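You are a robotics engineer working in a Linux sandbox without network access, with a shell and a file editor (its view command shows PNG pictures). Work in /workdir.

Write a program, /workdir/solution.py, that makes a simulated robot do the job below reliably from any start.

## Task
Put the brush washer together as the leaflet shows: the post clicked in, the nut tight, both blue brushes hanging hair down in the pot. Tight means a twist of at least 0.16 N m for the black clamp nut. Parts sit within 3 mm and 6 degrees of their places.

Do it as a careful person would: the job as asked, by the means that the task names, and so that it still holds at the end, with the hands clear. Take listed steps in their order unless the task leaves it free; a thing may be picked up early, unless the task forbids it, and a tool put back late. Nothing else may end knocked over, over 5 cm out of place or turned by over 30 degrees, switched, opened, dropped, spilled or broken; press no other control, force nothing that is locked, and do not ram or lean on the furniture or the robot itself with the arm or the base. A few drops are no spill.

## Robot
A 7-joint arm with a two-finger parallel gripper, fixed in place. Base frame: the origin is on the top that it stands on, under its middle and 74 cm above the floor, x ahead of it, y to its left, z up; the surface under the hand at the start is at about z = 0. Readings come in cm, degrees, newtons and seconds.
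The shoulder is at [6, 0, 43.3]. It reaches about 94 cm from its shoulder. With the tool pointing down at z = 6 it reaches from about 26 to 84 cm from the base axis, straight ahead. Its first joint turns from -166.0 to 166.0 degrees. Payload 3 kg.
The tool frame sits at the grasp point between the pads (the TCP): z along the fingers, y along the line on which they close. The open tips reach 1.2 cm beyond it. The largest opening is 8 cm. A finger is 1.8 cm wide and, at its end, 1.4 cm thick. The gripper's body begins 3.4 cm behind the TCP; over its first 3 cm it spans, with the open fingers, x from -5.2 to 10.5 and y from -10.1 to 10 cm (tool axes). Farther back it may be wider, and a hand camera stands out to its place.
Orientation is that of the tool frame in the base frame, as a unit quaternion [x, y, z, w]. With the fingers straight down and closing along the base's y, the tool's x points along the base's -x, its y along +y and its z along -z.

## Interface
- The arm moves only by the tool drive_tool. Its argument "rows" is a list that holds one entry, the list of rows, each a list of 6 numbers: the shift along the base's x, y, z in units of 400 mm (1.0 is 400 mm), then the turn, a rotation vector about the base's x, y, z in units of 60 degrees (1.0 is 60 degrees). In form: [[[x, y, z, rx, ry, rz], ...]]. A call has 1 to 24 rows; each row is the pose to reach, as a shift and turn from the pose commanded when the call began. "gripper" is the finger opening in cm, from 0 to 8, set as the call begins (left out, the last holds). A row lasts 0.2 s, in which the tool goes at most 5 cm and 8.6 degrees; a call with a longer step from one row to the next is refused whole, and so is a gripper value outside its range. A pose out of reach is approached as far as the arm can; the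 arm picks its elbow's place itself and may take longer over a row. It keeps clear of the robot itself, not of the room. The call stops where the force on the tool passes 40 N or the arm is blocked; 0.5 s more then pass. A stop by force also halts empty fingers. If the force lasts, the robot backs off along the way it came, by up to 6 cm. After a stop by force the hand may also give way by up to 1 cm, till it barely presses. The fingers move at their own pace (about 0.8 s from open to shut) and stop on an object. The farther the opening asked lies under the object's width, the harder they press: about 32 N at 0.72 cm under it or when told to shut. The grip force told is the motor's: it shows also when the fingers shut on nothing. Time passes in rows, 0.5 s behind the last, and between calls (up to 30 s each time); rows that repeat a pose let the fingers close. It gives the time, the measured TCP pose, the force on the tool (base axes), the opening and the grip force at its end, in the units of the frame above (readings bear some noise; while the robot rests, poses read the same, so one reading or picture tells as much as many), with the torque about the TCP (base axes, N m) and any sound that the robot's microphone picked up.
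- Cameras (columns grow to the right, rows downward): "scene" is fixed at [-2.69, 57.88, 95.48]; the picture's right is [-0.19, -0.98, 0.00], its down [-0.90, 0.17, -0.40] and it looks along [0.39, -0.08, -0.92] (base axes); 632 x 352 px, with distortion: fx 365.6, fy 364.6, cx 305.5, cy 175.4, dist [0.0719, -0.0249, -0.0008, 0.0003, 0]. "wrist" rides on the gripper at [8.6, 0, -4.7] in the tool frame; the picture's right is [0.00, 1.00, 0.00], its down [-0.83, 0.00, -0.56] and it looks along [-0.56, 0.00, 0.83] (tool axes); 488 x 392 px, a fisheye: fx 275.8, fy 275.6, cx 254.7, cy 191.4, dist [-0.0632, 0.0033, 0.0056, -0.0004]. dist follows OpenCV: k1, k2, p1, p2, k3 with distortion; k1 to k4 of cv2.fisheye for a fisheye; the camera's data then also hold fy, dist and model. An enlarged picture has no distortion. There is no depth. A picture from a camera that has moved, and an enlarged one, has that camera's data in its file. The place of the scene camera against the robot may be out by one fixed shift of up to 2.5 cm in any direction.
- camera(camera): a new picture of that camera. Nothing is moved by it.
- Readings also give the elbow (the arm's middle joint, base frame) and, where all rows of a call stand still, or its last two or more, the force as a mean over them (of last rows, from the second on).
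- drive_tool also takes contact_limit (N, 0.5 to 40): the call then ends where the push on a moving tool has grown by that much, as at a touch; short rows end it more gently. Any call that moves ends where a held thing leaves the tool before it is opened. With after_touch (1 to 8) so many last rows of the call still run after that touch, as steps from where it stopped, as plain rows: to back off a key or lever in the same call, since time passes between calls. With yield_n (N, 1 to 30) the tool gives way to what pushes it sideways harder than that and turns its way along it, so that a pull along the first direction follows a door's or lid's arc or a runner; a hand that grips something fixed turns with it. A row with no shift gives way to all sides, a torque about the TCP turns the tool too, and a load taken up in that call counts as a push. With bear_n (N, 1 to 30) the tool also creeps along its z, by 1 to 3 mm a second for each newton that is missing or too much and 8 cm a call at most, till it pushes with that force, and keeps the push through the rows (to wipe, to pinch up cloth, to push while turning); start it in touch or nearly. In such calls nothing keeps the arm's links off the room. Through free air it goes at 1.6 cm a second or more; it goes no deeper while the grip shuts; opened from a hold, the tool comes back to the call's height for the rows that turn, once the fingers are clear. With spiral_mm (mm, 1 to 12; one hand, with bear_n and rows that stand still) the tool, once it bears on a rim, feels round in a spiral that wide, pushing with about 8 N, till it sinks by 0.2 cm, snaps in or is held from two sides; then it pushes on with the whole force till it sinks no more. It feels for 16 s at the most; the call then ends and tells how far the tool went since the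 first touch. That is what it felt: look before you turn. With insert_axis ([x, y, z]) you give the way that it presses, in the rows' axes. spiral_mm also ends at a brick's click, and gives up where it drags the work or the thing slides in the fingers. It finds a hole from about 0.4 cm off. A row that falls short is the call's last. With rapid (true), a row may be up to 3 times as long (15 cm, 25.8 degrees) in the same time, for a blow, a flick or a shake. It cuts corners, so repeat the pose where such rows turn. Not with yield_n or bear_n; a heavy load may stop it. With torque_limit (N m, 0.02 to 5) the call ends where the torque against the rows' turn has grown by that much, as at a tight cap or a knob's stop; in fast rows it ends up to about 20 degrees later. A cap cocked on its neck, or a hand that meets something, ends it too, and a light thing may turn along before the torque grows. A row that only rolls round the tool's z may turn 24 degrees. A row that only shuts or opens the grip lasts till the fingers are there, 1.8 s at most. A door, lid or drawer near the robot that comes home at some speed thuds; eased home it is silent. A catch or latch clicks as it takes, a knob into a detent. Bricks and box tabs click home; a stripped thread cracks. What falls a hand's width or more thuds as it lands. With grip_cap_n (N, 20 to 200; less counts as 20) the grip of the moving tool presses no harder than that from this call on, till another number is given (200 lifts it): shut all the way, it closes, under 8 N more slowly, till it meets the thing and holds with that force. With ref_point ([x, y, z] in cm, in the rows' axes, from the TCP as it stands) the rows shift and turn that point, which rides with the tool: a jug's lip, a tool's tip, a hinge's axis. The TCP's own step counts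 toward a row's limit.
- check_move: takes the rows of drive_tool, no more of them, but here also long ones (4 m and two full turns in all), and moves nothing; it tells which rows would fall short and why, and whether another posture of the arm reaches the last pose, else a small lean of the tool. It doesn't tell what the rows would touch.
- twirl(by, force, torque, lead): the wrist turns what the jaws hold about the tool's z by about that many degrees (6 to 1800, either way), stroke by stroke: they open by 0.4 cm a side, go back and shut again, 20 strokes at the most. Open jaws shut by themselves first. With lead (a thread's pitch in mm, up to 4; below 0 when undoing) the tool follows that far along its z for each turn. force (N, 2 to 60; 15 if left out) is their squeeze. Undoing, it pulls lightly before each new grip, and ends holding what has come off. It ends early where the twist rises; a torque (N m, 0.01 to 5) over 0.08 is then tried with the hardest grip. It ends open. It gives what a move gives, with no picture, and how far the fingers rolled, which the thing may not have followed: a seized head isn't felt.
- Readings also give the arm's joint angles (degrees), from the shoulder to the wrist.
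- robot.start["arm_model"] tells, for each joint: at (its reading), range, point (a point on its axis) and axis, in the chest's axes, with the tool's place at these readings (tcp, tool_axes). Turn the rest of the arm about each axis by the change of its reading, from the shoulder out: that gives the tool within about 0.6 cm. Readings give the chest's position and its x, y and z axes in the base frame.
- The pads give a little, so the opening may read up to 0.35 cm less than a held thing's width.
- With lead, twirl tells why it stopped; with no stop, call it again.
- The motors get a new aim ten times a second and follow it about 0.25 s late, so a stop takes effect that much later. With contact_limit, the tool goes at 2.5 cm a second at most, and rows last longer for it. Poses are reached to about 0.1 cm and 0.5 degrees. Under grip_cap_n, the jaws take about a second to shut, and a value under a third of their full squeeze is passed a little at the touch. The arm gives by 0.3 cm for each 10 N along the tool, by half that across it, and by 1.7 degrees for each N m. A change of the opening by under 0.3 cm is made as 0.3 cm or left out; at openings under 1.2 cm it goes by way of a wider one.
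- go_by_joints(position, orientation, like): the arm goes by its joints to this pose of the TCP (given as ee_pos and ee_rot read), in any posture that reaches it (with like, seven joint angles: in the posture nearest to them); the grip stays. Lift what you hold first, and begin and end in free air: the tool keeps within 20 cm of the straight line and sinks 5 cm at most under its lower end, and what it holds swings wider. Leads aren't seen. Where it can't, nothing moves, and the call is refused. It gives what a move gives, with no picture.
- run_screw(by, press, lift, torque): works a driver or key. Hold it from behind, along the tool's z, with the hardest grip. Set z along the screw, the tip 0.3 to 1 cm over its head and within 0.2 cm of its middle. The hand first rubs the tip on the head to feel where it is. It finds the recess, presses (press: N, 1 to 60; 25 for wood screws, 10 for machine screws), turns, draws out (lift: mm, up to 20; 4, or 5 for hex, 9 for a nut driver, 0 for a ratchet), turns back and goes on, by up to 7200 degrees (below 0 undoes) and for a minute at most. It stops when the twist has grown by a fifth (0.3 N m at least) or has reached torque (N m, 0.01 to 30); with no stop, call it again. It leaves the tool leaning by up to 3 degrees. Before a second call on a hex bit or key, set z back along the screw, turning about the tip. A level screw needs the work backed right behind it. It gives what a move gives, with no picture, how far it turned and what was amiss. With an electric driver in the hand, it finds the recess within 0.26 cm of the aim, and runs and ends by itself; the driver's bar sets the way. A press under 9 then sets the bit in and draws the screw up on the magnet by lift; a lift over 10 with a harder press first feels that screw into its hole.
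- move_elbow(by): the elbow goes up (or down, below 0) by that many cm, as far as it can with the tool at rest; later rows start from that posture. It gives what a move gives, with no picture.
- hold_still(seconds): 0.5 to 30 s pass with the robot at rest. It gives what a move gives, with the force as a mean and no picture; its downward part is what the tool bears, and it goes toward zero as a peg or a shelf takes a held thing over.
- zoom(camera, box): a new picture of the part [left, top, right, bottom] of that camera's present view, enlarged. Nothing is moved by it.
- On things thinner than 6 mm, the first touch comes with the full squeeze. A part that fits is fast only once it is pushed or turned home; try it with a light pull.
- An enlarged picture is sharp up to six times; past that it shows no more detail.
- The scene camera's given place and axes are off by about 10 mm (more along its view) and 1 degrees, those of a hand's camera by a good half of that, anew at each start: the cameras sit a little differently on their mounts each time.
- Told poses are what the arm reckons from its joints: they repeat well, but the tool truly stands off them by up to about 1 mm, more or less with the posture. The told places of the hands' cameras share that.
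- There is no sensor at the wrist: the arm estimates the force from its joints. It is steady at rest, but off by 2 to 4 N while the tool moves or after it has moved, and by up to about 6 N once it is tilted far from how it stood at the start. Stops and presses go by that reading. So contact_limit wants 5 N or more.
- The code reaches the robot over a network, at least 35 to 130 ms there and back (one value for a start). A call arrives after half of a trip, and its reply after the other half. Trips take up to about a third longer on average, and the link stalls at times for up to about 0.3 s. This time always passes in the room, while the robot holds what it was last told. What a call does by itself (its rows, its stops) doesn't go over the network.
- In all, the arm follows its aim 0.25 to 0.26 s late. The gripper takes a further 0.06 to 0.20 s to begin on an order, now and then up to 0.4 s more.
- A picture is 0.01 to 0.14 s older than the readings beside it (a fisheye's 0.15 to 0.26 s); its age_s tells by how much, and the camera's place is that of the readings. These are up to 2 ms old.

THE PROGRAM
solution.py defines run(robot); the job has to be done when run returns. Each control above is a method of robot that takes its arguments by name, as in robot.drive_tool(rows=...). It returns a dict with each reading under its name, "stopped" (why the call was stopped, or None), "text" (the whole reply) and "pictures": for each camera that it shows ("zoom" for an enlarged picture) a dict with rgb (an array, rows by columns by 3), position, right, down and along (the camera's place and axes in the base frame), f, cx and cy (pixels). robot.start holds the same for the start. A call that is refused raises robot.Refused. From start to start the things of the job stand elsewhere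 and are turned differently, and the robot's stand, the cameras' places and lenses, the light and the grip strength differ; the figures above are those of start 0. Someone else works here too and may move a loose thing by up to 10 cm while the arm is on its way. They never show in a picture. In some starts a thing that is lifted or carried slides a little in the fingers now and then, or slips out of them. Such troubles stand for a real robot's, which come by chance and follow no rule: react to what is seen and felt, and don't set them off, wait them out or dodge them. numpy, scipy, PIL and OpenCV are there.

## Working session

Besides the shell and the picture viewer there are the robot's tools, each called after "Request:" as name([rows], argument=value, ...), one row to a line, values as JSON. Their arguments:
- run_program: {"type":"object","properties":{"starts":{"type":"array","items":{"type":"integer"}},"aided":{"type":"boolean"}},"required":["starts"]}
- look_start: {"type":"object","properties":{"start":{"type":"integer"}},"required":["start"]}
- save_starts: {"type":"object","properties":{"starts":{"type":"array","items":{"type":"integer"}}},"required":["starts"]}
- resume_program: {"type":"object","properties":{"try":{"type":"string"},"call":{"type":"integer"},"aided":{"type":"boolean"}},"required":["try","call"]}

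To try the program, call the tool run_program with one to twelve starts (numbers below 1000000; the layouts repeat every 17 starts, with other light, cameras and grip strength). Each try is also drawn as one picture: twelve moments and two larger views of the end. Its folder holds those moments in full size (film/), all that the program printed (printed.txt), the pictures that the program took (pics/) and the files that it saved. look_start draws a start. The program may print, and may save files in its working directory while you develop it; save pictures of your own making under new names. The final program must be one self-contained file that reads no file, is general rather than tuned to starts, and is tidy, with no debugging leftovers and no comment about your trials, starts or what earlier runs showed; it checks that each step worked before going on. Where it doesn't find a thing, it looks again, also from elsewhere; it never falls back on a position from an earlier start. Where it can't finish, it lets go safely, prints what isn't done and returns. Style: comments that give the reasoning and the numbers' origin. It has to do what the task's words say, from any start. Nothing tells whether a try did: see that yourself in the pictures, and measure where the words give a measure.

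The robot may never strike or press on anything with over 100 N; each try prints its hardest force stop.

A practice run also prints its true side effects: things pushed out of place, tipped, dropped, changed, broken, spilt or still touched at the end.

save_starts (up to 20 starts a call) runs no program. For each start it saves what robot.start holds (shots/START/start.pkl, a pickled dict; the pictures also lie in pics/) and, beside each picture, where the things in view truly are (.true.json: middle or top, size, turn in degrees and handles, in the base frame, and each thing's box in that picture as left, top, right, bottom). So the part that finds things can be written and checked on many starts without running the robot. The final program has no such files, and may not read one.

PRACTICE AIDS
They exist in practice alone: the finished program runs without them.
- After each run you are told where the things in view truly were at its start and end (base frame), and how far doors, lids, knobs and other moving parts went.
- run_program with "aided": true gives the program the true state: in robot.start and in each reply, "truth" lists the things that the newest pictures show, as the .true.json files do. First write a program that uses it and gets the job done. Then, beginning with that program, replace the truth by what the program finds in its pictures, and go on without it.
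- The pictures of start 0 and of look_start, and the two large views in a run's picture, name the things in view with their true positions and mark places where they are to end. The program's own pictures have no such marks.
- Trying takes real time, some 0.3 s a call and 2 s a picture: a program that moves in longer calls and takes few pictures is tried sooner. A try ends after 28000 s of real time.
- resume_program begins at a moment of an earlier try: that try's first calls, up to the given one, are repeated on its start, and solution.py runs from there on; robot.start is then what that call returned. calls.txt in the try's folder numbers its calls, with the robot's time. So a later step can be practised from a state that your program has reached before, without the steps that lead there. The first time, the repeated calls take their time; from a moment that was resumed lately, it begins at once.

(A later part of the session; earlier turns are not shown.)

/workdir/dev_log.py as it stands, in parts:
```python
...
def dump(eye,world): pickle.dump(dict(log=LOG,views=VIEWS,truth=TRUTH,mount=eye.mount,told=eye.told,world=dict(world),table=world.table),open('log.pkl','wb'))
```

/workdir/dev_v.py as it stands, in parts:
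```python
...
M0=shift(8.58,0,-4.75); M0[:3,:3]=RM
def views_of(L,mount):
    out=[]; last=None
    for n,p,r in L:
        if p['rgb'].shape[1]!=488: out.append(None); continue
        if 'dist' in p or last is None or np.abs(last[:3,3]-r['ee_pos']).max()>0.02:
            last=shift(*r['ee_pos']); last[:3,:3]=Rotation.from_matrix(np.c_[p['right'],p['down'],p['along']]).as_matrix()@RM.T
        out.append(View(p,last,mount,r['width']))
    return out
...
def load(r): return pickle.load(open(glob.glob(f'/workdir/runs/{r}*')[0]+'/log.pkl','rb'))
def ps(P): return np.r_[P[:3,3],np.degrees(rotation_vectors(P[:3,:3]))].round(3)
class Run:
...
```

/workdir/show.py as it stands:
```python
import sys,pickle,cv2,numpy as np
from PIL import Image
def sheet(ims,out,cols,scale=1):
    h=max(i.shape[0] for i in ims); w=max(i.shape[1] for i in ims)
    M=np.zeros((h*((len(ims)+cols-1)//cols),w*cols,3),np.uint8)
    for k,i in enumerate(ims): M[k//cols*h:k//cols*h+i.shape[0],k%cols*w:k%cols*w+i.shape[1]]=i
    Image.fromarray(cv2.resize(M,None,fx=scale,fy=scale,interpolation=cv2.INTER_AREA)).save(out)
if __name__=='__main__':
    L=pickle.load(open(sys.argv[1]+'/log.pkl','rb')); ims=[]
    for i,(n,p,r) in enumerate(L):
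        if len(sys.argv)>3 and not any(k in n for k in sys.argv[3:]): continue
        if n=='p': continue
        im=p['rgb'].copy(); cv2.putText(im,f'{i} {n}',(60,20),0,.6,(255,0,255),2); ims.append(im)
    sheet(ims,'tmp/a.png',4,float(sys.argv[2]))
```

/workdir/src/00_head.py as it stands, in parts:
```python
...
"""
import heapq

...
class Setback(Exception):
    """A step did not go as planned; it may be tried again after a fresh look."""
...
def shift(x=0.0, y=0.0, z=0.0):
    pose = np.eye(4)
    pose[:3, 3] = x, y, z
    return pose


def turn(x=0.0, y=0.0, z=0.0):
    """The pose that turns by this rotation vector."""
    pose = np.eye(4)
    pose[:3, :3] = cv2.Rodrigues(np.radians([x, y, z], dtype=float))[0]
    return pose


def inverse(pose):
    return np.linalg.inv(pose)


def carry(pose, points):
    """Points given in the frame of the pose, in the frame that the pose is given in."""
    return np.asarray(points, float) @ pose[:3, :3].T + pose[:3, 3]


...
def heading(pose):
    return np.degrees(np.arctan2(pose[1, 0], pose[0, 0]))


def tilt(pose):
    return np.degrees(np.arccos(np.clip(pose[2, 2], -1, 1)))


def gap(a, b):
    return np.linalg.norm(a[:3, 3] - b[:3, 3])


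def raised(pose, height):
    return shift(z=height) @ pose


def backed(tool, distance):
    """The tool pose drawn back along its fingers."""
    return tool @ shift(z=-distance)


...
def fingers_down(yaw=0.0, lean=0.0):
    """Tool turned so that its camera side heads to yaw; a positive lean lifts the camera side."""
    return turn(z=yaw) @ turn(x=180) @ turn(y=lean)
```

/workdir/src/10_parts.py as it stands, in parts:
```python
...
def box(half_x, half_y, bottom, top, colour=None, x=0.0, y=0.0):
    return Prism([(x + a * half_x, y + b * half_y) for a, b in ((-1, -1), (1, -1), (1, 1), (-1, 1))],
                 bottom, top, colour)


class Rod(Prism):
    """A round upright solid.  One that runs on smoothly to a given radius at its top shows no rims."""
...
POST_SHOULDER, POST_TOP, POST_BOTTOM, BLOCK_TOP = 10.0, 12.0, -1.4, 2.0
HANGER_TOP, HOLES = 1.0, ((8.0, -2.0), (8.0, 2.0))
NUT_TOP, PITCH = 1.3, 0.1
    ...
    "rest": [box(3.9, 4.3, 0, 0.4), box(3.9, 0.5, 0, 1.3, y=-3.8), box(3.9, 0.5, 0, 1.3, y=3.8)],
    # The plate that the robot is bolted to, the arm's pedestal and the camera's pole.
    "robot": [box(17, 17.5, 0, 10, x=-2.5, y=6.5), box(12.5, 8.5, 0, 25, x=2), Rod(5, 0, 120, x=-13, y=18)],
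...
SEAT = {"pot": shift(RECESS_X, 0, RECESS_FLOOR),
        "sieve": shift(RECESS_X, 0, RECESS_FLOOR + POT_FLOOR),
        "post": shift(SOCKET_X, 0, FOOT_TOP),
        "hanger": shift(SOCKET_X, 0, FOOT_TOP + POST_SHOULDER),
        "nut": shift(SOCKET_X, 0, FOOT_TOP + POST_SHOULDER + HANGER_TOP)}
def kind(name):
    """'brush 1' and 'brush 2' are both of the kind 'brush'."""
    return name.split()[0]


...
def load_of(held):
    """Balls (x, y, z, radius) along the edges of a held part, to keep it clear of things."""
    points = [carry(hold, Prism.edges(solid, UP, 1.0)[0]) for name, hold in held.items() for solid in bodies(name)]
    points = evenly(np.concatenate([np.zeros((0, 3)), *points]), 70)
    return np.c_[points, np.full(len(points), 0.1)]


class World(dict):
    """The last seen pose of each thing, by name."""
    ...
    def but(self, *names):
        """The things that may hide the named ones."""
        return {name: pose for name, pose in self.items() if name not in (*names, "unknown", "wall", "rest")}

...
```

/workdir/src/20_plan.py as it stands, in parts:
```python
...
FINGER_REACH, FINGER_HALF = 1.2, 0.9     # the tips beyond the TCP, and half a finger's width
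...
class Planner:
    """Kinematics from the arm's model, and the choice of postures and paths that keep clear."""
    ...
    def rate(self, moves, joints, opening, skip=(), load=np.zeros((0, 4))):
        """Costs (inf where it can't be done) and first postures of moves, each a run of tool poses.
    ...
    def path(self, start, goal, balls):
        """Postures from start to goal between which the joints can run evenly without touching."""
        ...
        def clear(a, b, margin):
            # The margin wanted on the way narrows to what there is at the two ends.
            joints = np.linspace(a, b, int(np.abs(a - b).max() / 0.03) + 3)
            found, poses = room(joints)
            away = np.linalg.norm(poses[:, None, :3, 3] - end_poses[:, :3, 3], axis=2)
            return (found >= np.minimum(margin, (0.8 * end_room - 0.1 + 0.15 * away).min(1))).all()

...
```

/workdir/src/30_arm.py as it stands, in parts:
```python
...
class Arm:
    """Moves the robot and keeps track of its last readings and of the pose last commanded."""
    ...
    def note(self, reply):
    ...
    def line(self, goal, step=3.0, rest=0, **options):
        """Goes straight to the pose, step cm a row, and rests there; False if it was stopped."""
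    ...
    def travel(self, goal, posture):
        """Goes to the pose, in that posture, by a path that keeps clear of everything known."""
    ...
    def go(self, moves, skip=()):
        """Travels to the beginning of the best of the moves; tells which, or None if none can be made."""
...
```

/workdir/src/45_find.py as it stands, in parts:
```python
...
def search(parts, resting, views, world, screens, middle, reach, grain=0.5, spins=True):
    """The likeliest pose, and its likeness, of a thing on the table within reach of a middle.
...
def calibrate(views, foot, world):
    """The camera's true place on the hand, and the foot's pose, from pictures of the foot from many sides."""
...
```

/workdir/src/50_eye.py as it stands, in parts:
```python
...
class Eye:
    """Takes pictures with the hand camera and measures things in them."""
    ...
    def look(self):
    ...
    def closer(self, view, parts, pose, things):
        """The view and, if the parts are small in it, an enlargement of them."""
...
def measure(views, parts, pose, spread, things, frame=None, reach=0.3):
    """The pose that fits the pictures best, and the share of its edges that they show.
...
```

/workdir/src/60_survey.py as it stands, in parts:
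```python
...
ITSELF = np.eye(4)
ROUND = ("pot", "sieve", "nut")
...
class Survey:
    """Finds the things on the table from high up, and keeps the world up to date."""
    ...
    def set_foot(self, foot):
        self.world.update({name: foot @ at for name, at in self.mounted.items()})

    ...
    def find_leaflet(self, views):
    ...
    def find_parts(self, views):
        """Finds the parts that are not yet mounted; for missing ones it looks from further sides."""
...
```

```bash
cd /workdir && python3 - <<'E'
s=open('src/10_parts.py').read()
a=s.index('    # The plate that'); b=s.index('    "wall"')
s=s[:a]+'''    # The plate that the robot is bolted to, above the table; the arm's base and trunk; the camera's pole.
    "robot": [box(18, 17.6, 6.5, 10.2, x=-3, y=4.3), box(11.5, 9.5, 0, 24, x=1.5), Rod(7.5, 24, 45, x=6),
              Rod(3.2, 10, 120, x=-16.1, y=17.2)],
'''+s[b:]
open('src/10_parts.py','w').write(s)
s=open('src/20_plan.py').read()
s=s.replace('(0.8 * end_room - 0.1 + 0.15 * away)','(end_room - 0.2 * np.abs(end_room) - 0.1 + 0.15 * away)')
open('src/20_plan.py','w').write(s)
E
cat > src/70_job.py <<'E'
# ---------------------------------------------------------------- handling the parts

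class Handling(NamedTuple):
    """How a kind of part is gripped and set in."""
    spot: tuple                          # where the TCP goes, in the part's frame
    spins: tuple                         # turns of the hand about the part's axis that grip it alike
    leans: tuple                         # and its leans about the closing line
    opening: float                       # of the fingers, before and after the grip
    width: float                         # between the fingers when it is held
    entry: float                         # how far above its seat it first meets the other parts
    sides: tuple = (0.0,)                # how far beside the spot the fingers close


ANY_SPIN = tuple(range(0, 360, 30))
HANDLING = {
    # The pot is wider than the fingers open, so it is taken by its wall.
    "pot": Handling((0, 0, 5.0), ANY_SPIN, (0, 15, -15, 30, -30), 3.0, 0.2, 0.8, (4.125, -4.125)),
    "sieve": Handling((0, 0, 6.3), ANY_SPIN, (0, 15, -15, 30, -30, 42, -42), 3.0, 1.4, 5.8),
    "post": Handling((0, 0, 9.25), (0, 90, 180, 270), (0, 15, -15, 30, -30), 4.0, 1.6, 1.4),
    # The hanger's sides are parallel at its wide end only.
    "hanger": Handling((7.95, 0, 1.0), (0, 180), (0, 10, -10, 20, -20, 30, -30), 8.0, 6.4, 2.0),
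    "nut": Handling((0, 0, 1.55), ANY_SPIN, (0, 15, -15, 30, -30), 5.0, 2.8, 1.0),
    # A brush is taken across its collar; the hand then lies nearly level when the brush hangs.
    "brush": Handling((0, 0, 1.6), tuple(range(0, 360, 15)), (75, 82, 90, -65, -75, -90), 3.0, 1.4, 8.5),
}
STANDOFF = 9.0                           # the hand looks at a part from this far back
TOUCH = 7.0                              # a touch, clear of the 4 N that the force errs by in motion
ASSEMBLY = ("foot", "pot", "sieve", "post", "hanger")


class Job:
    def __init__(self, robot):
        self.robot, self.world = robot, World()
        self.planner = Planner(robot.start, self.world)
        self.arm = Arm(robot, self.planner)
        self.eye = Eye(robot, self.arm)
        self.survey = Survey(self.arm, self.eye, self.world)
        self.mounted = self.survey.mounted

    # ---- planning

    def seats(self, name):
        """The poses in the foot's frame in which the part would be mounted."""
        if name == "hanger":
            return [SEAT[name]]
        if kind(name) == "brush":
            places = [self.mounted["hanger"] @ shift(x, y, HANGER_TOP) for x, y in HOLES]
            places = [at for at in places if all(gap(at, other) > 2 for other in self.mounted.values())]
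        else:
            places = [self.mounted["post"] @ inverse(SEAT["post"]) @ SEAT[name] if name == "nut" else SEAT[name]]
        return [at @ turn(z=spin) for at in places for spin in HANDLING[kind(name)].spins]

    def grips(self, name):
        """The tool poses that would grip the part where it is, from above and clear of what it lies on."""
        how, pose = HANDLING[kind(name)], self.world[name]
        floor = self.world.table + (0.6 if kind(name) == "brush" else 0.15)
        tips = [(x, y, FINGER_REACH) for x in (-FINGER_HALF, FINGER_HALF) for y in (-how.width / 2, how.width / 2)]
        tools = [pose @ shift(*how.spot) @ turn(z=spin) @ shift(y=side) @ fingers_down(0, lean)
                 for spin in how.spins for side in how.sides for lean in how.leans]
        return [raised(tool, max(floor - carry(tool, tips)[:, 2].min(), 0))
                for tool in tools if tool[2, 2] < -0.6 and abs(tool[2, 1]) < 0.3]

    def ways_in(self, name, hold, places):
        """For each place the hand's move: above it, down to it, and back from it."""
        goals = [place @ inverse(hold) for place in places]
        return [[raised(goal, HANDLING[kind(name)].entry + 3), goal, backed(goal, STANDOFF)] for goal in goals]

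    def plan(self, name, places):
        """The grip and the posture that best serve both to take the part and to set it in one of the places."""
        how, world = HANDLING[kind(name)], self.world
        tools = self.grips(name)
        costs, postures = self.planner.rate([[backed(tool, STANDOFF), tool, raised(tool, 3)] for tool in tools],
                                            self.arm.joints, how.opening, (name, "block", "rest"))
        costs += [8 * (1 + tool[2, 2]) + 5 * abs(tool[2, 1]) for tool in tools]      # upright is best
        pose, options = world.pop(name), []
        for i in np.argsort(costs)[:np.isfinite(costs).sum()]:
            hold = inverse(tools[i]) @ pose
            cost = self.planner.rate(self.ways_in(name, hold, places), postures[i], how.opening, ASSEMBLY,
                                     load_of({name: hold}))[0].min()
            if np.isfinite(cost):
                options.append((costs[i] + cost, i))
            if len(options) == 10:
                break
        world[name] = pose
        return (tools[min(options)[1]], postures[min(options)[1]]) if options else None

    # ---- taking

    def sight(self, name, view):
        """Measures a part where it stands, in the view from the standoff; gives the pictures used."""
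        world, expected = self.world, self.world[name]
        # The bright steel of the post hardly shows against the table; the block that it stands in does.
        parts = {"block": shift(z=-BLOCK_TOP), name: ITSELF} if name == "post" else {name: ITSELF}
        resting = shift(z=expected[2, 3] - world.table) @ turn(z=-heading(expected)) @ shift(*-expected[:3, 3]) @ expected
        others = world.but(*parts)
        pose, score = search(parts, resting, [view], world, others, expected[:2, 3], 14, spins=name not in ROUND)
        if score < 0.15:
            raise Setback(f"the {name} is not where it was")
        if name == "post" or name in ROUND:
            step = 90 if name == "post" else 0.1
            pose = pose @ turn(z=step * round((heading(expected) - heading(pose)) / step))
        views = self.eye.closer(view, parts, pose, others)
        pose, share = measure(views, parts, pose, (0.3, 0.3, 0.06, 0.2, 0.2, 2), others)
        world.update({part: pose @ at for part, at in parts.items()})
        say("sight", name, round(score, 2), round(share, 2), ps(inverse(expected) @ pose))
        if gap(pose, expected) > 2 or pose[:3, 0] @ expected[:3, 0] < 0.98:
            raise Setback(f"the {name} has moved")
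        return parts, views

    def take(self, name, tool, posture):
        how, arm, world = HANDLING[kind(name)], self.arm, self.world
        grip = inverse(world[name]) @ tool
        arm.grip(how.opening)
        arm.travel(backed(tool, STANDOFF), posture)
        parts, views = self.sight(name, self.eye.look())
        tool = world[name] @ grip
        if not (arm.line(backed(tool, 5), contact_limit=TOUCH) and arm.line(backed(tool, 0.4), 0.4, contact_limit=TOUCH)):
            raise Setback(f"the hand met something on its way to the {name}")
        # A second look from so much nearer tells depth from place, and shows that the part is still there.
        others = world.but(*parts)
        near = self.eye.closer(self.eye.look(), parts, world[name], others)
        pose, share = measure(views + near, parts, world[name], (0.2, 0.2, 0.15, 0.3, 0.3, 1), others)
        still = measure(near, parts, pose, (0.03,) * 6, others, reach=0.05)[1]
        say("near", name, round(share, 2), round(still, 2), ps(inverse(world[name]) @ pose))
        if still < 0.25:
            raise Setback(f"the {name} is not between the fingers")
        world[name] = pose
        if not arm.line(pose @ grip, 0.15, rest=1, contact_limit=TOUCH):
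            arm.line(backed(arm.pose, 0.1))
        before = arm.pose
        width = arm.grip(0)
        say("width", name, width, arm.force)
        if abs(width - how.width) > 0.4:
            arm.grip(how.opening)
            raise Setback(f"the fingers closed to {width:.1f} cm on the {name}")
        arm.held = {name: inverse(before) @ world.pop(name)}
        self.share_held = 0.0
        self.check_hold(self.eye.look())
        arm.line(raised(arm.aim, 3), 0.6)
        self.check_hold(self.eye.look())

    def check_hold(self, view):
        """Measures how the part sits in the fingers, where it can slide and swing about the closing line."""
        arm = self.arm
        (name, hold), = arm.held.items()
        spread = (0.2, 0.04, 0.2, 0.4, 2, 0.4)
        views = self.eye.closer(view, arm.held, view.tool, {})
        pose, share = measure(views, arm.held, view.tool, spread, {}, view.tool)
        say("hold", name, round(share, 2), arm.width, ps(inverse(view.tool) @ pose))
        if abs(arm.width - HANDLING[kind(name)].width) > 0.4:
            arm.held = {}
            raise Setback(f"the {name} slipped out of the fingers")
        arm.held = {name: inverse(view.tool) @ pose @ hold}
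        for each in views:
            each.held = {name: pose @ hold}

    # ---- mounting

    def track_foot(self, view):
        """Measures the foot anew, with the hanger if that is clamped to it; False if it isn't where it was."""
        foot = self.world["foot"]
        parts = {name: self.mounted[name] for name in (("foot", "hanger") if "nut" in self.mounted else ("foot",))}
        others = self.world.but(*parts)
        pose, share = measure(self.eye.closer(view, parts, foot, others), parts, foot,
                              (0.3, 0.3, 0.1, 0.1, 0.1, 1), others, reach=0.4)
        say("foot", round(share, 2), ps(inverse(foot) @ pose))
        if share > 0.5:
            self.survey.set_foot(pose)
        return share > 0.5

    def bring(self, name):
        """Carries the held part to just above its seat; gives the seat and the tool pose that puts it there."""
        arm, world, seats = self.arm, self.world, self.seats(name)
        choice = arm.go(self.ways_in(name, arm.held[name], [world["foot"] @ seat for seat in seats]), ASSEMBLY)
        if choice is None:
            raise Setback(f"the {name} can't be brought to its place as it is held")
        for last in (False, True):
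            view = self.eye.look()
            self.check_hold(view)
            self.track_foot(view)
            goal = world["foot"] @ seats[choice] @ inverse(arm.held[name])
            arm.line(raised(goal, HANDLING[kind(name)].entry + 0.5), 1.0, rest=last)
        return seats[choice], goal

    def lower(self, goal, step=0.2):
        """Lowers the hand till it touches; tells how far above the goal that is."""
        touched = not self.arm.line(raised(goal, -0.2), step, contact_limit=TOUCH)
        say("lower", touched, ps(inverse(goal) @ self.arm.pose), self.arm.force)
        return self.arm.pose[2, 3] - goal[2, 3]

    def let_go(self, name):
        arm = self.arm
        arm.grip(HANDLING[kind(name)].opening)
        arm.held = {}
        arm.line(backed(arm.aim, STANDOFF), 1.5)

    def confirm(self, name, seat):
        view = self.eye.look()
        self.world[name] = self.world["foot"] @ seat
        self.track_foot(view)
        place, others = self.world["foot"] @ seat, self.world.but(name)
        parts = {name: ITSELF}
        pose, share = measure(self.eye.closer(view, parts, place, others), parts, place, (0.2, 0.2, 0.2, 2, 2, 2), others)
        say("confirm", name, round(share, 2), ps(inverse(place) @ pose))
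        self.mounted[name] = seat
        self.survey.set_foot(self.world["foot"])

    def mount(self, name):
        arm = self.arm
        plan = self.plan(name, [self.world["foot"] @ seat for seat in self.seats(name)])
        if plan is None:
            raise Setback(f"no grip on the {name} serves")
        self.take(name, *plan)
        seat, goal = self.bring(name)
        if name == "nut":
            self.lower(raised(goal, 0.7), 0.1)
            for _ in range(4):
                arm.note(self.robot.twirl(by=1800, force=15, torque=0.25, lead=10 * PITCH))
                say("twirl", arm.reply["text"], ps(inverse(goal) @ arm.pose))
                if arm.pose[2, 3] - goal[2, 3] < 0.1:
                    break
            arm.aim = arm.pose
        else:
            self.lower(goal, 0.1 if name == "hanger" else 0.2)
        if name == "post":
            arm.heard = ""
            for depth in (0.4, 0.7, 1.0):
                arm.line(raised(goal, -depth), 0.1, rest=2)
                say("press", arm.heard, arm.force, ps(inverse(goal) @ arm.pose))
                if "snap" in arm.heard:
                    break
            arm.line(goal, 0.2)
        self.let_go(name)
        self.confirm(name, seat)


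E
sed -i 's/^import heapq$/import heapq\nfrom typing import NamedTuple/' src/00_head.py
cat > tmp/t8.py <<'E'
import sys; sys.path.insert(0,'.')
from dev_v import *
import time
def say(*a): pass
class Rb:
    def __init__(s,k): s.start=pickle.load(open(f'shots/{k}/start.pkl','rb'))
def world_of(k):
    if glob.glob(f'runs/008_start{k}') and k!=13: R=Run(f'008_start{k}'); return R.world,R.table
    log,T,W=load(f'007_start{k}'); mount=M0.copy(); V=views_of(log,mount); j=Job(Rb(k)); mount[:],F,_=calibrate(V,W['foot'],j.world)
    j.world.table=F[2,3]; j.survey.set_foot(F); j.survey.find_leaflet(V); j.survey.find_parts(V); return dict(j.world),F[2,3]
try: WS=pickle.load(open('tmp/worlds.pkl','rb'))
except: WS={k:world_of(k) for k in (0,1,2,3,4,5,6,7,8,9,10,11,29,14,15,16)}; pickle.dump(WS,open('tmp/worlds.pkl','wb'))
for k in (list(map(int,sys.argv[1:])) or WS):
    j=Job(Rb(k)); j.world.update(WS[k][0]); j.world.table=WS[k][1]; o=[k]; t=time.time()
    for n in ('pot','sieve','post','hanger','nut','brush 1','brush 2'):
        seats=j.seats(n); places=[j.world['foot']@s for s in seats]; p=j.plan(n,places)
        if p is None: o.append(n+' NONE'); j.mounted[n]=seats[0]
        else:
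            hold=inverse(p[0])@j.world.pop(n); c,q=j.planner.rate(j.ways_in(n,hold,places),p[1],HANDLING[kind(n)].opening,ASSEMBLY,load_of({n:hold})); i=c.argmin()
            c0=j.planner.rate([[backed(p[0],9),p[0],raised(p[0],3)]],p[1],3,(n,'block','rest'))[0][0]
            g=places[i]@inverse(hold); o.append('%s l%d/%d c%.1f/%.1f'%(n[:3],180-tilt(p[0]),np.sign(g[2,0])*(180-tilt(g)),c0,c[i])); j.mounted[n]=seats[i]
        j.survey.set_foot(j.world['foot'])
    print(*o,round(time.time()-t),sep=' | ')
E
python3 tmp/t8.py
```

```text
0 | pot l0/0 c0.8/0.5 | sie l0/0 c0.0/0.3 | pos l0/0 c0.0/0.2 | han l10/9 c0.0/0.9 | nut l14/-14 c1.3/0.7 | bru l0/89 c0.2/1.9 | bru l25/-65 c0.5/5.5 | 4
1 | pot l0/0 c0.0/0.2 | sie l14/14 c0.1/0.4 | pos l0/0 c0.0/0.3 | han l10/-10 c0.5/0.7 | nut l0/0 c0.2/0.4 | bru l0/90 c0.2/1.9 | bru l0/90 c0.0/1.9 | 4
2 | pot l0/0 c0.0/0.1 | sie l30/-30 c0.1/1.5 | pos l30/30 c0.1/0.2 | han l10/10 c0.2/0.4 | nut l14/-15 c1.3/0.5 | bru l15/-74 c0.3/1.6 | brush 2 NONE | 4
3 | pot l0/0 c0.0/0.2 | sie l0/0 c0.0/0.2 | pos l0/0 c0.0/0.2 | han l19/-19 c3.2/0.8 | nut l0/0 c0.0/0.2 | bru l0/89 c0.2/1.8 | bru l0/89 c0.0/1.8 | 4
4 | pot l14/14 c1.8/0.5 | sie l0/0 c0.0/0.2 | pos l0/0 c0.0/0.2 | han l10/-9 c1.5/0.7 | nut l0/0 c0.1/0.4 | bru l8/81 c0.2/1.3 | bru l8/81 c0.0/1.9 | 4
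5 | pot l0/0 c0.4/0.4 | sie l0/0 c0.0/0.1 | pos l0/0 c0.0/0.2 | han l0/0 c1.9/1.0 | nut l0/0 c0.8/0.1 | bru l0/90 c0.7/1.5 | bru l0/89 c0.3/1.7 | 4
6 | pot l0/0 c0.0/0.1 | sie l0/0 c0.0/0.3 | pos l30/30 c0.1/0.3 | han l10/10 c1.6/0.5 | nut l14/15 c1.5/0.2 | bru l14/89 c0.3/1.9 | brush 2 NONE | 3
7 | pot l0/0 c0.2/0.3 | sie l0/0 c0.2/0.2 | pos l0/0 c0.0/0.5 | han l10/9 c0.7/0.6 | nut l0/0 c0.2/0.3 | bru l0/89 c3.7/2.2 | bru l14/89 c4.3/3.9 | 3
8 | pot l0/0 c0.0/0.2 | sie l0/0 c1.0/0.2 | pos l0/0 c0.0/0.2 | han l10/-9 c1.5/0.6 | nut l0/0 c0.2/0.2 | bru l0/89 c0.2/1.9 | bru l0/89 c0.0/2.0 | 4
9 | pot l0/0 c0.0/0.1 | sie l0/0 c0.1/0.4 | pos l30/30 c0.1/0.3 | han l20/20 c3.7/0.6 | nut l14/15 c0.3/0.4 | bru l15/-74 c0.4/1.6 | brush 2 NONE | 4
10 | pot l0/0 c0.2/0.2 | sie l0/0 c0.0/0.1 | pos l0/0 c0.0/0.4 | han l0/0 c0.2/0.8 | nut l0/0 c0.2/0.2 | bru l0/90 c0.9/1.9 | bru l0/90 c0.5/1.9 | 4
11 | pot l0/0 c0.8/0.7 | sie l0/0 c0.0/0.2 | pos l0/0 c0.0/0.3 | han l0/0 c0.0/1.2 | nut l14/15 c0.1/0.7 | bru l8/82 c0.3/1.6 | bru l15/75 c0.5/1.7 | 4
29 | pot l0/0 c0.4/0.3 | sie l0/0 c0.0/0.4 | pos l30/30 c0.0/0.3 | han l10/10 c1.2/0.6 | nut l14/15 c0.1/0.3 | brush 1 NONE | bru l14/90 c4.1/2.2 | 3
14 | pot l0/0 c0.7/0.6 | sie l14/15 c0.1/0.3 | pos l0/0 c0.1/0.3 | han l0/0 c0.0/0.4 | nut l0/0 c0.0/0.2 | bru l0/89 c0.2/2.0 | bru l0/89 c0.0/2.0 | 4
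15 | pot l0/0 c0.0/0.2 | sie l0/0 c0.0/0.4 | pos l30/30 c0.1/0.1 | han l0/0 c1.3/0.7 | nut l0/0 c0.3/0.3 | bru l8/82 c0.9/4.0 | bru l16/81 c1.7/4.2 | 4
16 | pot l0/0 c0.0/0.1 | sie l30/-30 c2.5/1.4 | pos l0/0 c0.0/0.3 | han l10/9 c0.2/0.6 | nut l14/15 c0.5/0.3 | bru l0/89 c0.4/3.2 | brush 2 NONE | 3
```

```bash
cd /workdir; ls; wc -l src/*.py; cat src/00_head.py src/10_parts.py
```

```text
dev_base.py
dev_collect.py
dev_kin.py
dev_log.py
dev_run_survey.py
dev_util.py
dev_v.py
m1.py
m2.py
m3.py
meas.py
mont.py
pics
runs
shots
show.py
solution.py
src
start0
tmp
   93 src/00_head.py
  184 src/10_parts.py
  174 src/20_plan.py
   85 src/30_arm.py
  177 src/40_see.py
  126 src/45_find.py
   61 src/50_eye.py
  113 src/60_survey.py
  236 src/70_job.py
 1249 total
"""Puts the brush washer together in the leaflet's order: pot, sieve, post, hanger, nut, brushes.

The hand camera first surveys the table and is calibrated on the foot.  Each part is then measured
just before it is gripped, and again in the fingers above its place, by fitting its known edges to
the pictures.  It is set in under force limits and looked at once more before the next step begins.

Lengths are in cm, forces in N, angles in degrees (joint vectors in radians).  A pose is a 4x4
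matrix in the base frame.
"""
import heapq
from typing import NamedTuple

import cv2
import numpy as np
from scipy import ndimage
from scipy.optimize import least_squares
from scipy.spatial.transform import Rotation


class Setback(Exception):
    """A step did not go as planned; it may be tried again after a fresh look."""


# ---------------------------------------------------------------- poses

UP = np.array([0.0, 0.0, 1.0])


def shift(x=0.0, y=0.0, z=0.0):
    pose = np.eye(4)
    pose[:3, 3] = x, y, z
    return pose


def turn(x=0.0, y=0.0, z=0.0):
    """The pose that turns by this rotation vector."""
    pose = np.eye(4)
    pose[:3, :3] = cv2.Rodrigues(np.radians([x, y, z], dtype=float))[0]
    return pose


def inverse(pose):
    return np.linalg.inv(pose)


def carry(pose, points):
    """Points given in the frame of the pose, in the frame that the pose is given in."""
    return np.asarray(points, float) @ pose[:3, :3].T + pose[:3, 3]


def unit(vectors):
    return vectors / np.maximum(np.linalg.norm(vectors, axis=-1, keepdims=True), 1e-12)


def evenly(items, most):
    return items[np.linspace(0, len(items), min(most, len(items)), endpoint=False).astype(int)]


def heading(pose):
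    return np.degrees(np.arctan2(pose[1, 0], pose[0, 0]))


def tilt(pose):
    return np.degrees(np.arccos(np.clip(pose[2, 2], -1, 1)))


def gap(a, b):
    return np.linalg.norm(a[:3, 3] - b[:3, 3])


def raised(pose, height):
    return shift(z=height) @ pose


def backed(tool, distance):
    """The tool pose drawn back along its fingers."""
    return tool @ shift(z=-distance)


def rotation_vectors(matrices):
    """Rotation vectors (radians) of a stack of rotation matrices."""
    m = matrices
    axis = np.stack([m[..., 2, 1] - m[..., 1, 2], m[..., 0, 2] - m[..., 2, 0],
                     m[..., 1, 0] - m[..., 0, 1]], -1)
    angle = np.arctan2(np.linalg.norm(axis, axis=-1), np.trace(m, axis1=-2, axis2=-1) - 1)
    return unit(axis) * angle[..., None]


def fingers_down(yaw=0.0, lean=0.0):
    """Tool turned so that its camera side heads to yaw; a positive lean lifts the camera side."""
    return turn(z=yaw) @ turn(x=180) @ turn(y=lean)


# ---------------------------------------------------------------- shapes

def beyond(a, b):
    """Signed distance from a corner, given the signed distances from its two square faces."""
    return np.hypot(np.maximum(a, 0), np.maximum(b, 0)) + np.minimum(np.maximum(a, b), 0)


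def along_lines(lines, spacing):
    """Points spread along straight lines, and the lines' direction at each."""
    points, ways = [], []
    for a, b in np.array(lines, float):
        count = int(np.clip(np.linalg.norm(b - a) / spacing, 1, 40))
        points.append(a + (b - a) * ((np.arange(count)[:, None] + 1) / (count + 1)))
        ways.append(np.tile(unit(b - a), (count, 1)))
    return np.concatenate(points), np.concatenate(ways)


class Prism:
    """An upright convex solid between two heights.  One of no height is a hole's rim on a face."""

    def __init__(self, outline, bottom, top, colour=None):
        self.corners, self.bottom, self.top, self.colour = np.array(outline, float), bottom, top, colour
        normals = unit((np.roll(self.corners, -1, 0) - self.corners)[:, ::-1] * (1, -1))
        self.normals = np.r_[np.c_[normals, np.zeros(len(normals))], [UP, -UP]]
        self.offsets = np.r_[(normals * self.corners).sum(1), top, -bottom]

    def beside(self, points):
        return (points @ self.normals[:-2].T - self.offsets[:-2]).max(-1)

    def distance(self, points):
        return beyond(self.beside(points), np.maximum(self.bottom - points[..., 2], points[..., 2] - self.top))

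    def edges(self, eye, spacing):
        rims = [np.c_[self.corners, np.full(len(self.corners), z)] for z in sorted({self.bottom, self.top})]
        lines = [line for rim in rims for line in zip(rim, np.roll(rim, -1, 0))]
        return along_lines(lines + (list(zip(*rims)) if len(rims) > 1 else []), spacing)

    def hides(self, points, eye):
        """Whether the line from each point to the eye passes through it, not just along its skin."""
        slope = (eye - points) @ self.normals.T + 1e-9
        crossing = (self.offsets - 0.02 - points @ self.normals.T) / slope
        return np.where(slope < 0, crossing, 0).max(1).clip(0) < np.where(slope > 0, crossing, 1).min(1).clip(max=1)


def box(half_x, half_y, bottom, top, colour=None, x=0.0, y=0.0):
    return Prism([(x + a * half_x, y + b * half_y) for a, b in ((-1, -1), (1, -1), (1, 1), (-1, 1))],
                 bottom, top, colour)


class Rod(Prism):
    """A round upright solid.  One that runs on smoothly to a given radius at its top shows no rims."""

    def __init__(self, radius, bottom, top, colour=None, x=0.0, y=0.0, to=None):
        self.centre, self.radii = np.array([x, y, 0.0]), (radius, to or radius)
        self.smooth = to is not None
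        super().__init__(self.ring(np.arange(16) * np.pi / 8, min(self.radii), 0)[:, :2], bottom, top, colour)

    def ring(self, angles, radius, z):
        return self.centre + np.c_[radius * np.cos(angles), radius * np.sin(angles), np.full(len(angles), z)]

    def beside(self, points):
        return np.hypot(points[..., 0] - self.centre[0], points[..., 1] - self.centre[1]) - max(self.radii)

    def edges(self, eye, spacing):
        found, ends = [np.zeros((2, 0, 3))], list(zip(self.radii, (self.bottom, self.top)))
        for radius, z in () if self.smooth else dict.fromkeys(ends):
            angles = np.linspace(0, 2 * np.pi, int(np.clip(2 * np.pi * radius / spacing, 4, 90)), endpoint=False)
            found.append((self.ring(angles, radius, z), np.c_[-np.sin(angles), np.cos(angles), 0 * angles]))
        x, y, z = eye - self.centre
        if self.top > self.bottom:
            # Its sides show where a line from the eye just touches it, as wide as it is at the eye's height.
            wide = self.radii[0] + (self.radii[1] - self.radii[0]) * (z - self.bottom) / (self.top - self.bottom)
            if abs(wide) < np.hypot(x, y):
                angles = np.arctan2(y, x) + np.arccos(wide / np.hypot(x, y)) * np.array([-1, 1])
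                found.append(along_lines(list(zip(*(self.ring(angles, *end) for end in ends))), spacing))
        return tuple(np.concatenate(each) for each in zip(*found))


class Cup(Rod):
    """A rod that is open at its top, so that what is in it shows through its mouth."""

    def hides(self, points, eye):
        mouth = points + (eye - points) * ((self.top - points[:, 2:]) / (eye[2] - points[:, 2:] + 1e-9))
        return super().hides(points, eye) & (np.maximum(self.beside(points), self.beside(mouth)) > 0)


# ---------------------------------------------------------------- the parts
# Sizes were measured in close-up pictures.  The parts' own frames have z up as assembled, and:
#   foot    origin under its middle, x towards the round recess
#   pot, sieve, nut    origin under their middle
#   post    origin at the shoulder that sits on the foot
#   hanger  origin under its square hole, x towards the brush holes
#   brush   origin at the collar's face that rests on the hanger
#   page    origin at the middle of its lower edge, y up the page

FOOT_TOP, SOCKET_X, RECESS_X, RECESS_FLOOR = 1.8, -5.49, 2.5, 1.0
POT_RADIUS, POT_TOP, POT_WALL, POT_FLOOR = 4.2, 6.0, 0.15, 0.25
POST_SHOULDER, POST_TOP, POST_BOTTOM, BLOCK_TOP = 10.0, 12.0, -1.4, 2.0
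HANGER_TOP, HOLES = 1.0, ((8.0, -2.0), (8.0, 2.0))
NUT_TOP, PITCH = 1.3, 0.1
BRUSH_TIP, BRUSH_ON_REST = -8.5, 1.6

SOLIDS = {
    "foot": [box(7.8, 5.2, 0, FOOT_TOP, "green"), Rod(4.3, FOOT_TOP, FOOT_TOP, x=RECESS_X),
             box(0.71, 0.71, FOOT_TOP, FOOT_TOP, x=SOCKET_X)],
    "pot": [Cup(POT_RADIUS, 0, POT_TOP, "grey"), Rod(POT_RADIUS - POT_WALL, POT_TOP, POT_TOP),
            Rod(POT_RADIUS - POT_WALL, POT_FLOOR, POT_FLOOR)],
    "sieve": [Rod(2.5, 0, 0.85), Rod(3.6, 0.85, 1.15), Rod(0.3, 1.15, 5.5), Rod(0.7, 5.5, 7.0, "black")],
    "post": [box(0.6, 0.6, POST_BOTTOM, 0), box(0.8, 0.8, 0, POST_SHOULDER),
             box(0.5, 0.5, POST_SHOULDER, 10.7), Rod(0.3, 10.9, POST_TOP)],
    "block": [box(3, 3, 0, BLOCK_TOP, "wood")],
    "hanger": [Prism([(-1.3, -1.3), (6.5, -3.2), (9.4, -3.2), (9.4, 3.2), (6.5, 3.2), (-1.3, 1.3)],
                     0, HANGER_TOP, "red"), box(0.53, 0.53, HANGER_TOP, HANGER_TOP),
               *(Rod(0.48, HANGER_TOP, HANGER_TOP, x=x, y=y) for x, y in HOLES)],
    "nut": [Rod(0.7, 0, 0.45), Rod(1.38, 0.45, NUT_TOP, "black"), Rod(0.31, NUT_TOP, NUT_TOP)],
    "brush": [Rod(0.39, -3.9, 0, "blue"), Rod(0.7, 0, 2.4, "black"), Rod(0.7, 2.4, 3.0, to=0.42),
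              Rod(0.39, 3.0, 5.5, "blue", to=0.39), Rod(0.39, 5.5, 8.4, "blue", to=0.2), Rod(0.3, -6.1, -3.9, to=0.39),
              Rod(0.37, -6.75, -6.1, "brown", to=0.3), Rod(0.03, BRUSH_TIP, -6.75, "brown", to=0.37)],
    "rest": [box(3.9, 4.3, 0, 0.4), box(3.9, 0.5, 0, 1.3, y=-3.8), box(3.9, 0.5, 0, 1.3, y=3.8)],
    # The plate that the robot is bolted to, above the table; the arm's base and trunk; the camera's pole.
    "robot": [box(18, 17.6, 6.5, 10.2, x=-3, y=4.3), box(11.5, 9.5, 0, 24, x=1.5), Rod(7.5, 24, 45, x=6),
              Rod(3.2, 10, 120, x=-16.1, y=17.2)],
    "wall": [box(300, 10, 0, 200, y=10)],
    "skirting": [box(70, 0.1, 0, 0)],
    # Until the parts are found, anything as tall as the post in its block may stand anywhere.
    "unknown": [box(200, 200, 0, BLOCK_TOP + POST_TOP)],
    # The leaflet's page with its largest drawings, and the folded card that bears it.
    "page": [Prism([(6.6, 3.2), (12.2, 2.2), (12.2, 6.4), (6.6, 5.4)], 0, 0, "red"),
             box(5.1, 3.4, 0, 0, x=10.1, y=4.3), box(21, 14.85, 0, 0, y=14.85), box(20.3, 4.4, 0, 0, y=13.7),
             Prism([(-18.9, 21.4), (-12.2, 19.9), (-10.3, 22.3), (-16.8, 24.0)], 0, 0, "green"),
             box(1.2, 0.4, 0, 0, "red", -15.0, 15.6), box(1.3, 0.4, 0, 0, "red", -10.8, 6.0),
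             box(0.8, 0.5, 0, 0, "green", 5.9, 1.6), box(0.8, 0.5, 0, 0, "green", 5.9, 7.0)],
    "leaflet": [Prism([(0, 0), (19.3, 0), (13.4, 26.5)], -21, 21)],
}
PAGE_SLOPE = turn(x=63.2)
LEAFLET_OF_PAGE = inverse(PAGE_SLOPE) @ turn(z=90) @ turn(x=90)

# Where the parts belong, in the foot's frame.
SEAT = {"pot": shift(RECESS_X, 0, RECESS_FLOOR),
        "sieve": shift(RECESS_X, 0, RECESS_FLOOR + POT_FLOOR),
        "post": shift(SOCKET_X, 0, FOOT_TOP),
        "hanger": shift(SOCKET_X, 0, FOOT_TOP + POST_SHOULDER),
        "nut": shift(SOCKET_X, 0, FOOT_TOP + POST_SHOULDER + HANGER_TOP)}


def kind(name):
    """'brush 1' and 'brush 2' are both of the kind 'brush'."""
    return name.split()[0]


def bodies(name):
    """The solids of a thing, without the rims drawn on them."""
    return [solid for solid in SOLIDS[kind(name)] if solid.top > solid.bottom]


def load_of(held):
    """Balls (x, y, z, radius) along the edges of a held part, to keep it clear of things."""
    points = [carry(hold, Prism.edges(solid, UP, 1.0)[0]) for name, hold in held.items() for solid in bodies(name)]
    points = evenly(np.concatenate([np.zeros((0, 3)), *points]), 70)
    return np.c_[points, np.full(len(points), 0.1)]


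class World(dict):
    """The last seen pose of each thing, by name."""

    def __init__(self):
        super().__init__(robot=np.eye(4))
        self.table = 0.0

    def but(self, *names):
        """The things that may hide the named ones."""
        return {name: pose for name, pose in self.items() if name not in (*names, "unknown", "wall", "rest")}

    def distance(self, points, skip=()):
        """How far each point is from the nearest thing; negative inside one."""
        nearest = np.full(points.shape[:-1], 99.0) if "table" in skip else points[..., 2] - self.table
        for name, pose in self.items():
            if name not in skip:
                local = carry(inverse(pose), points)
                for solid in bodies(name):
                    nearest = np.minimum(nearest, solid.distance(local))
        return nearest
```

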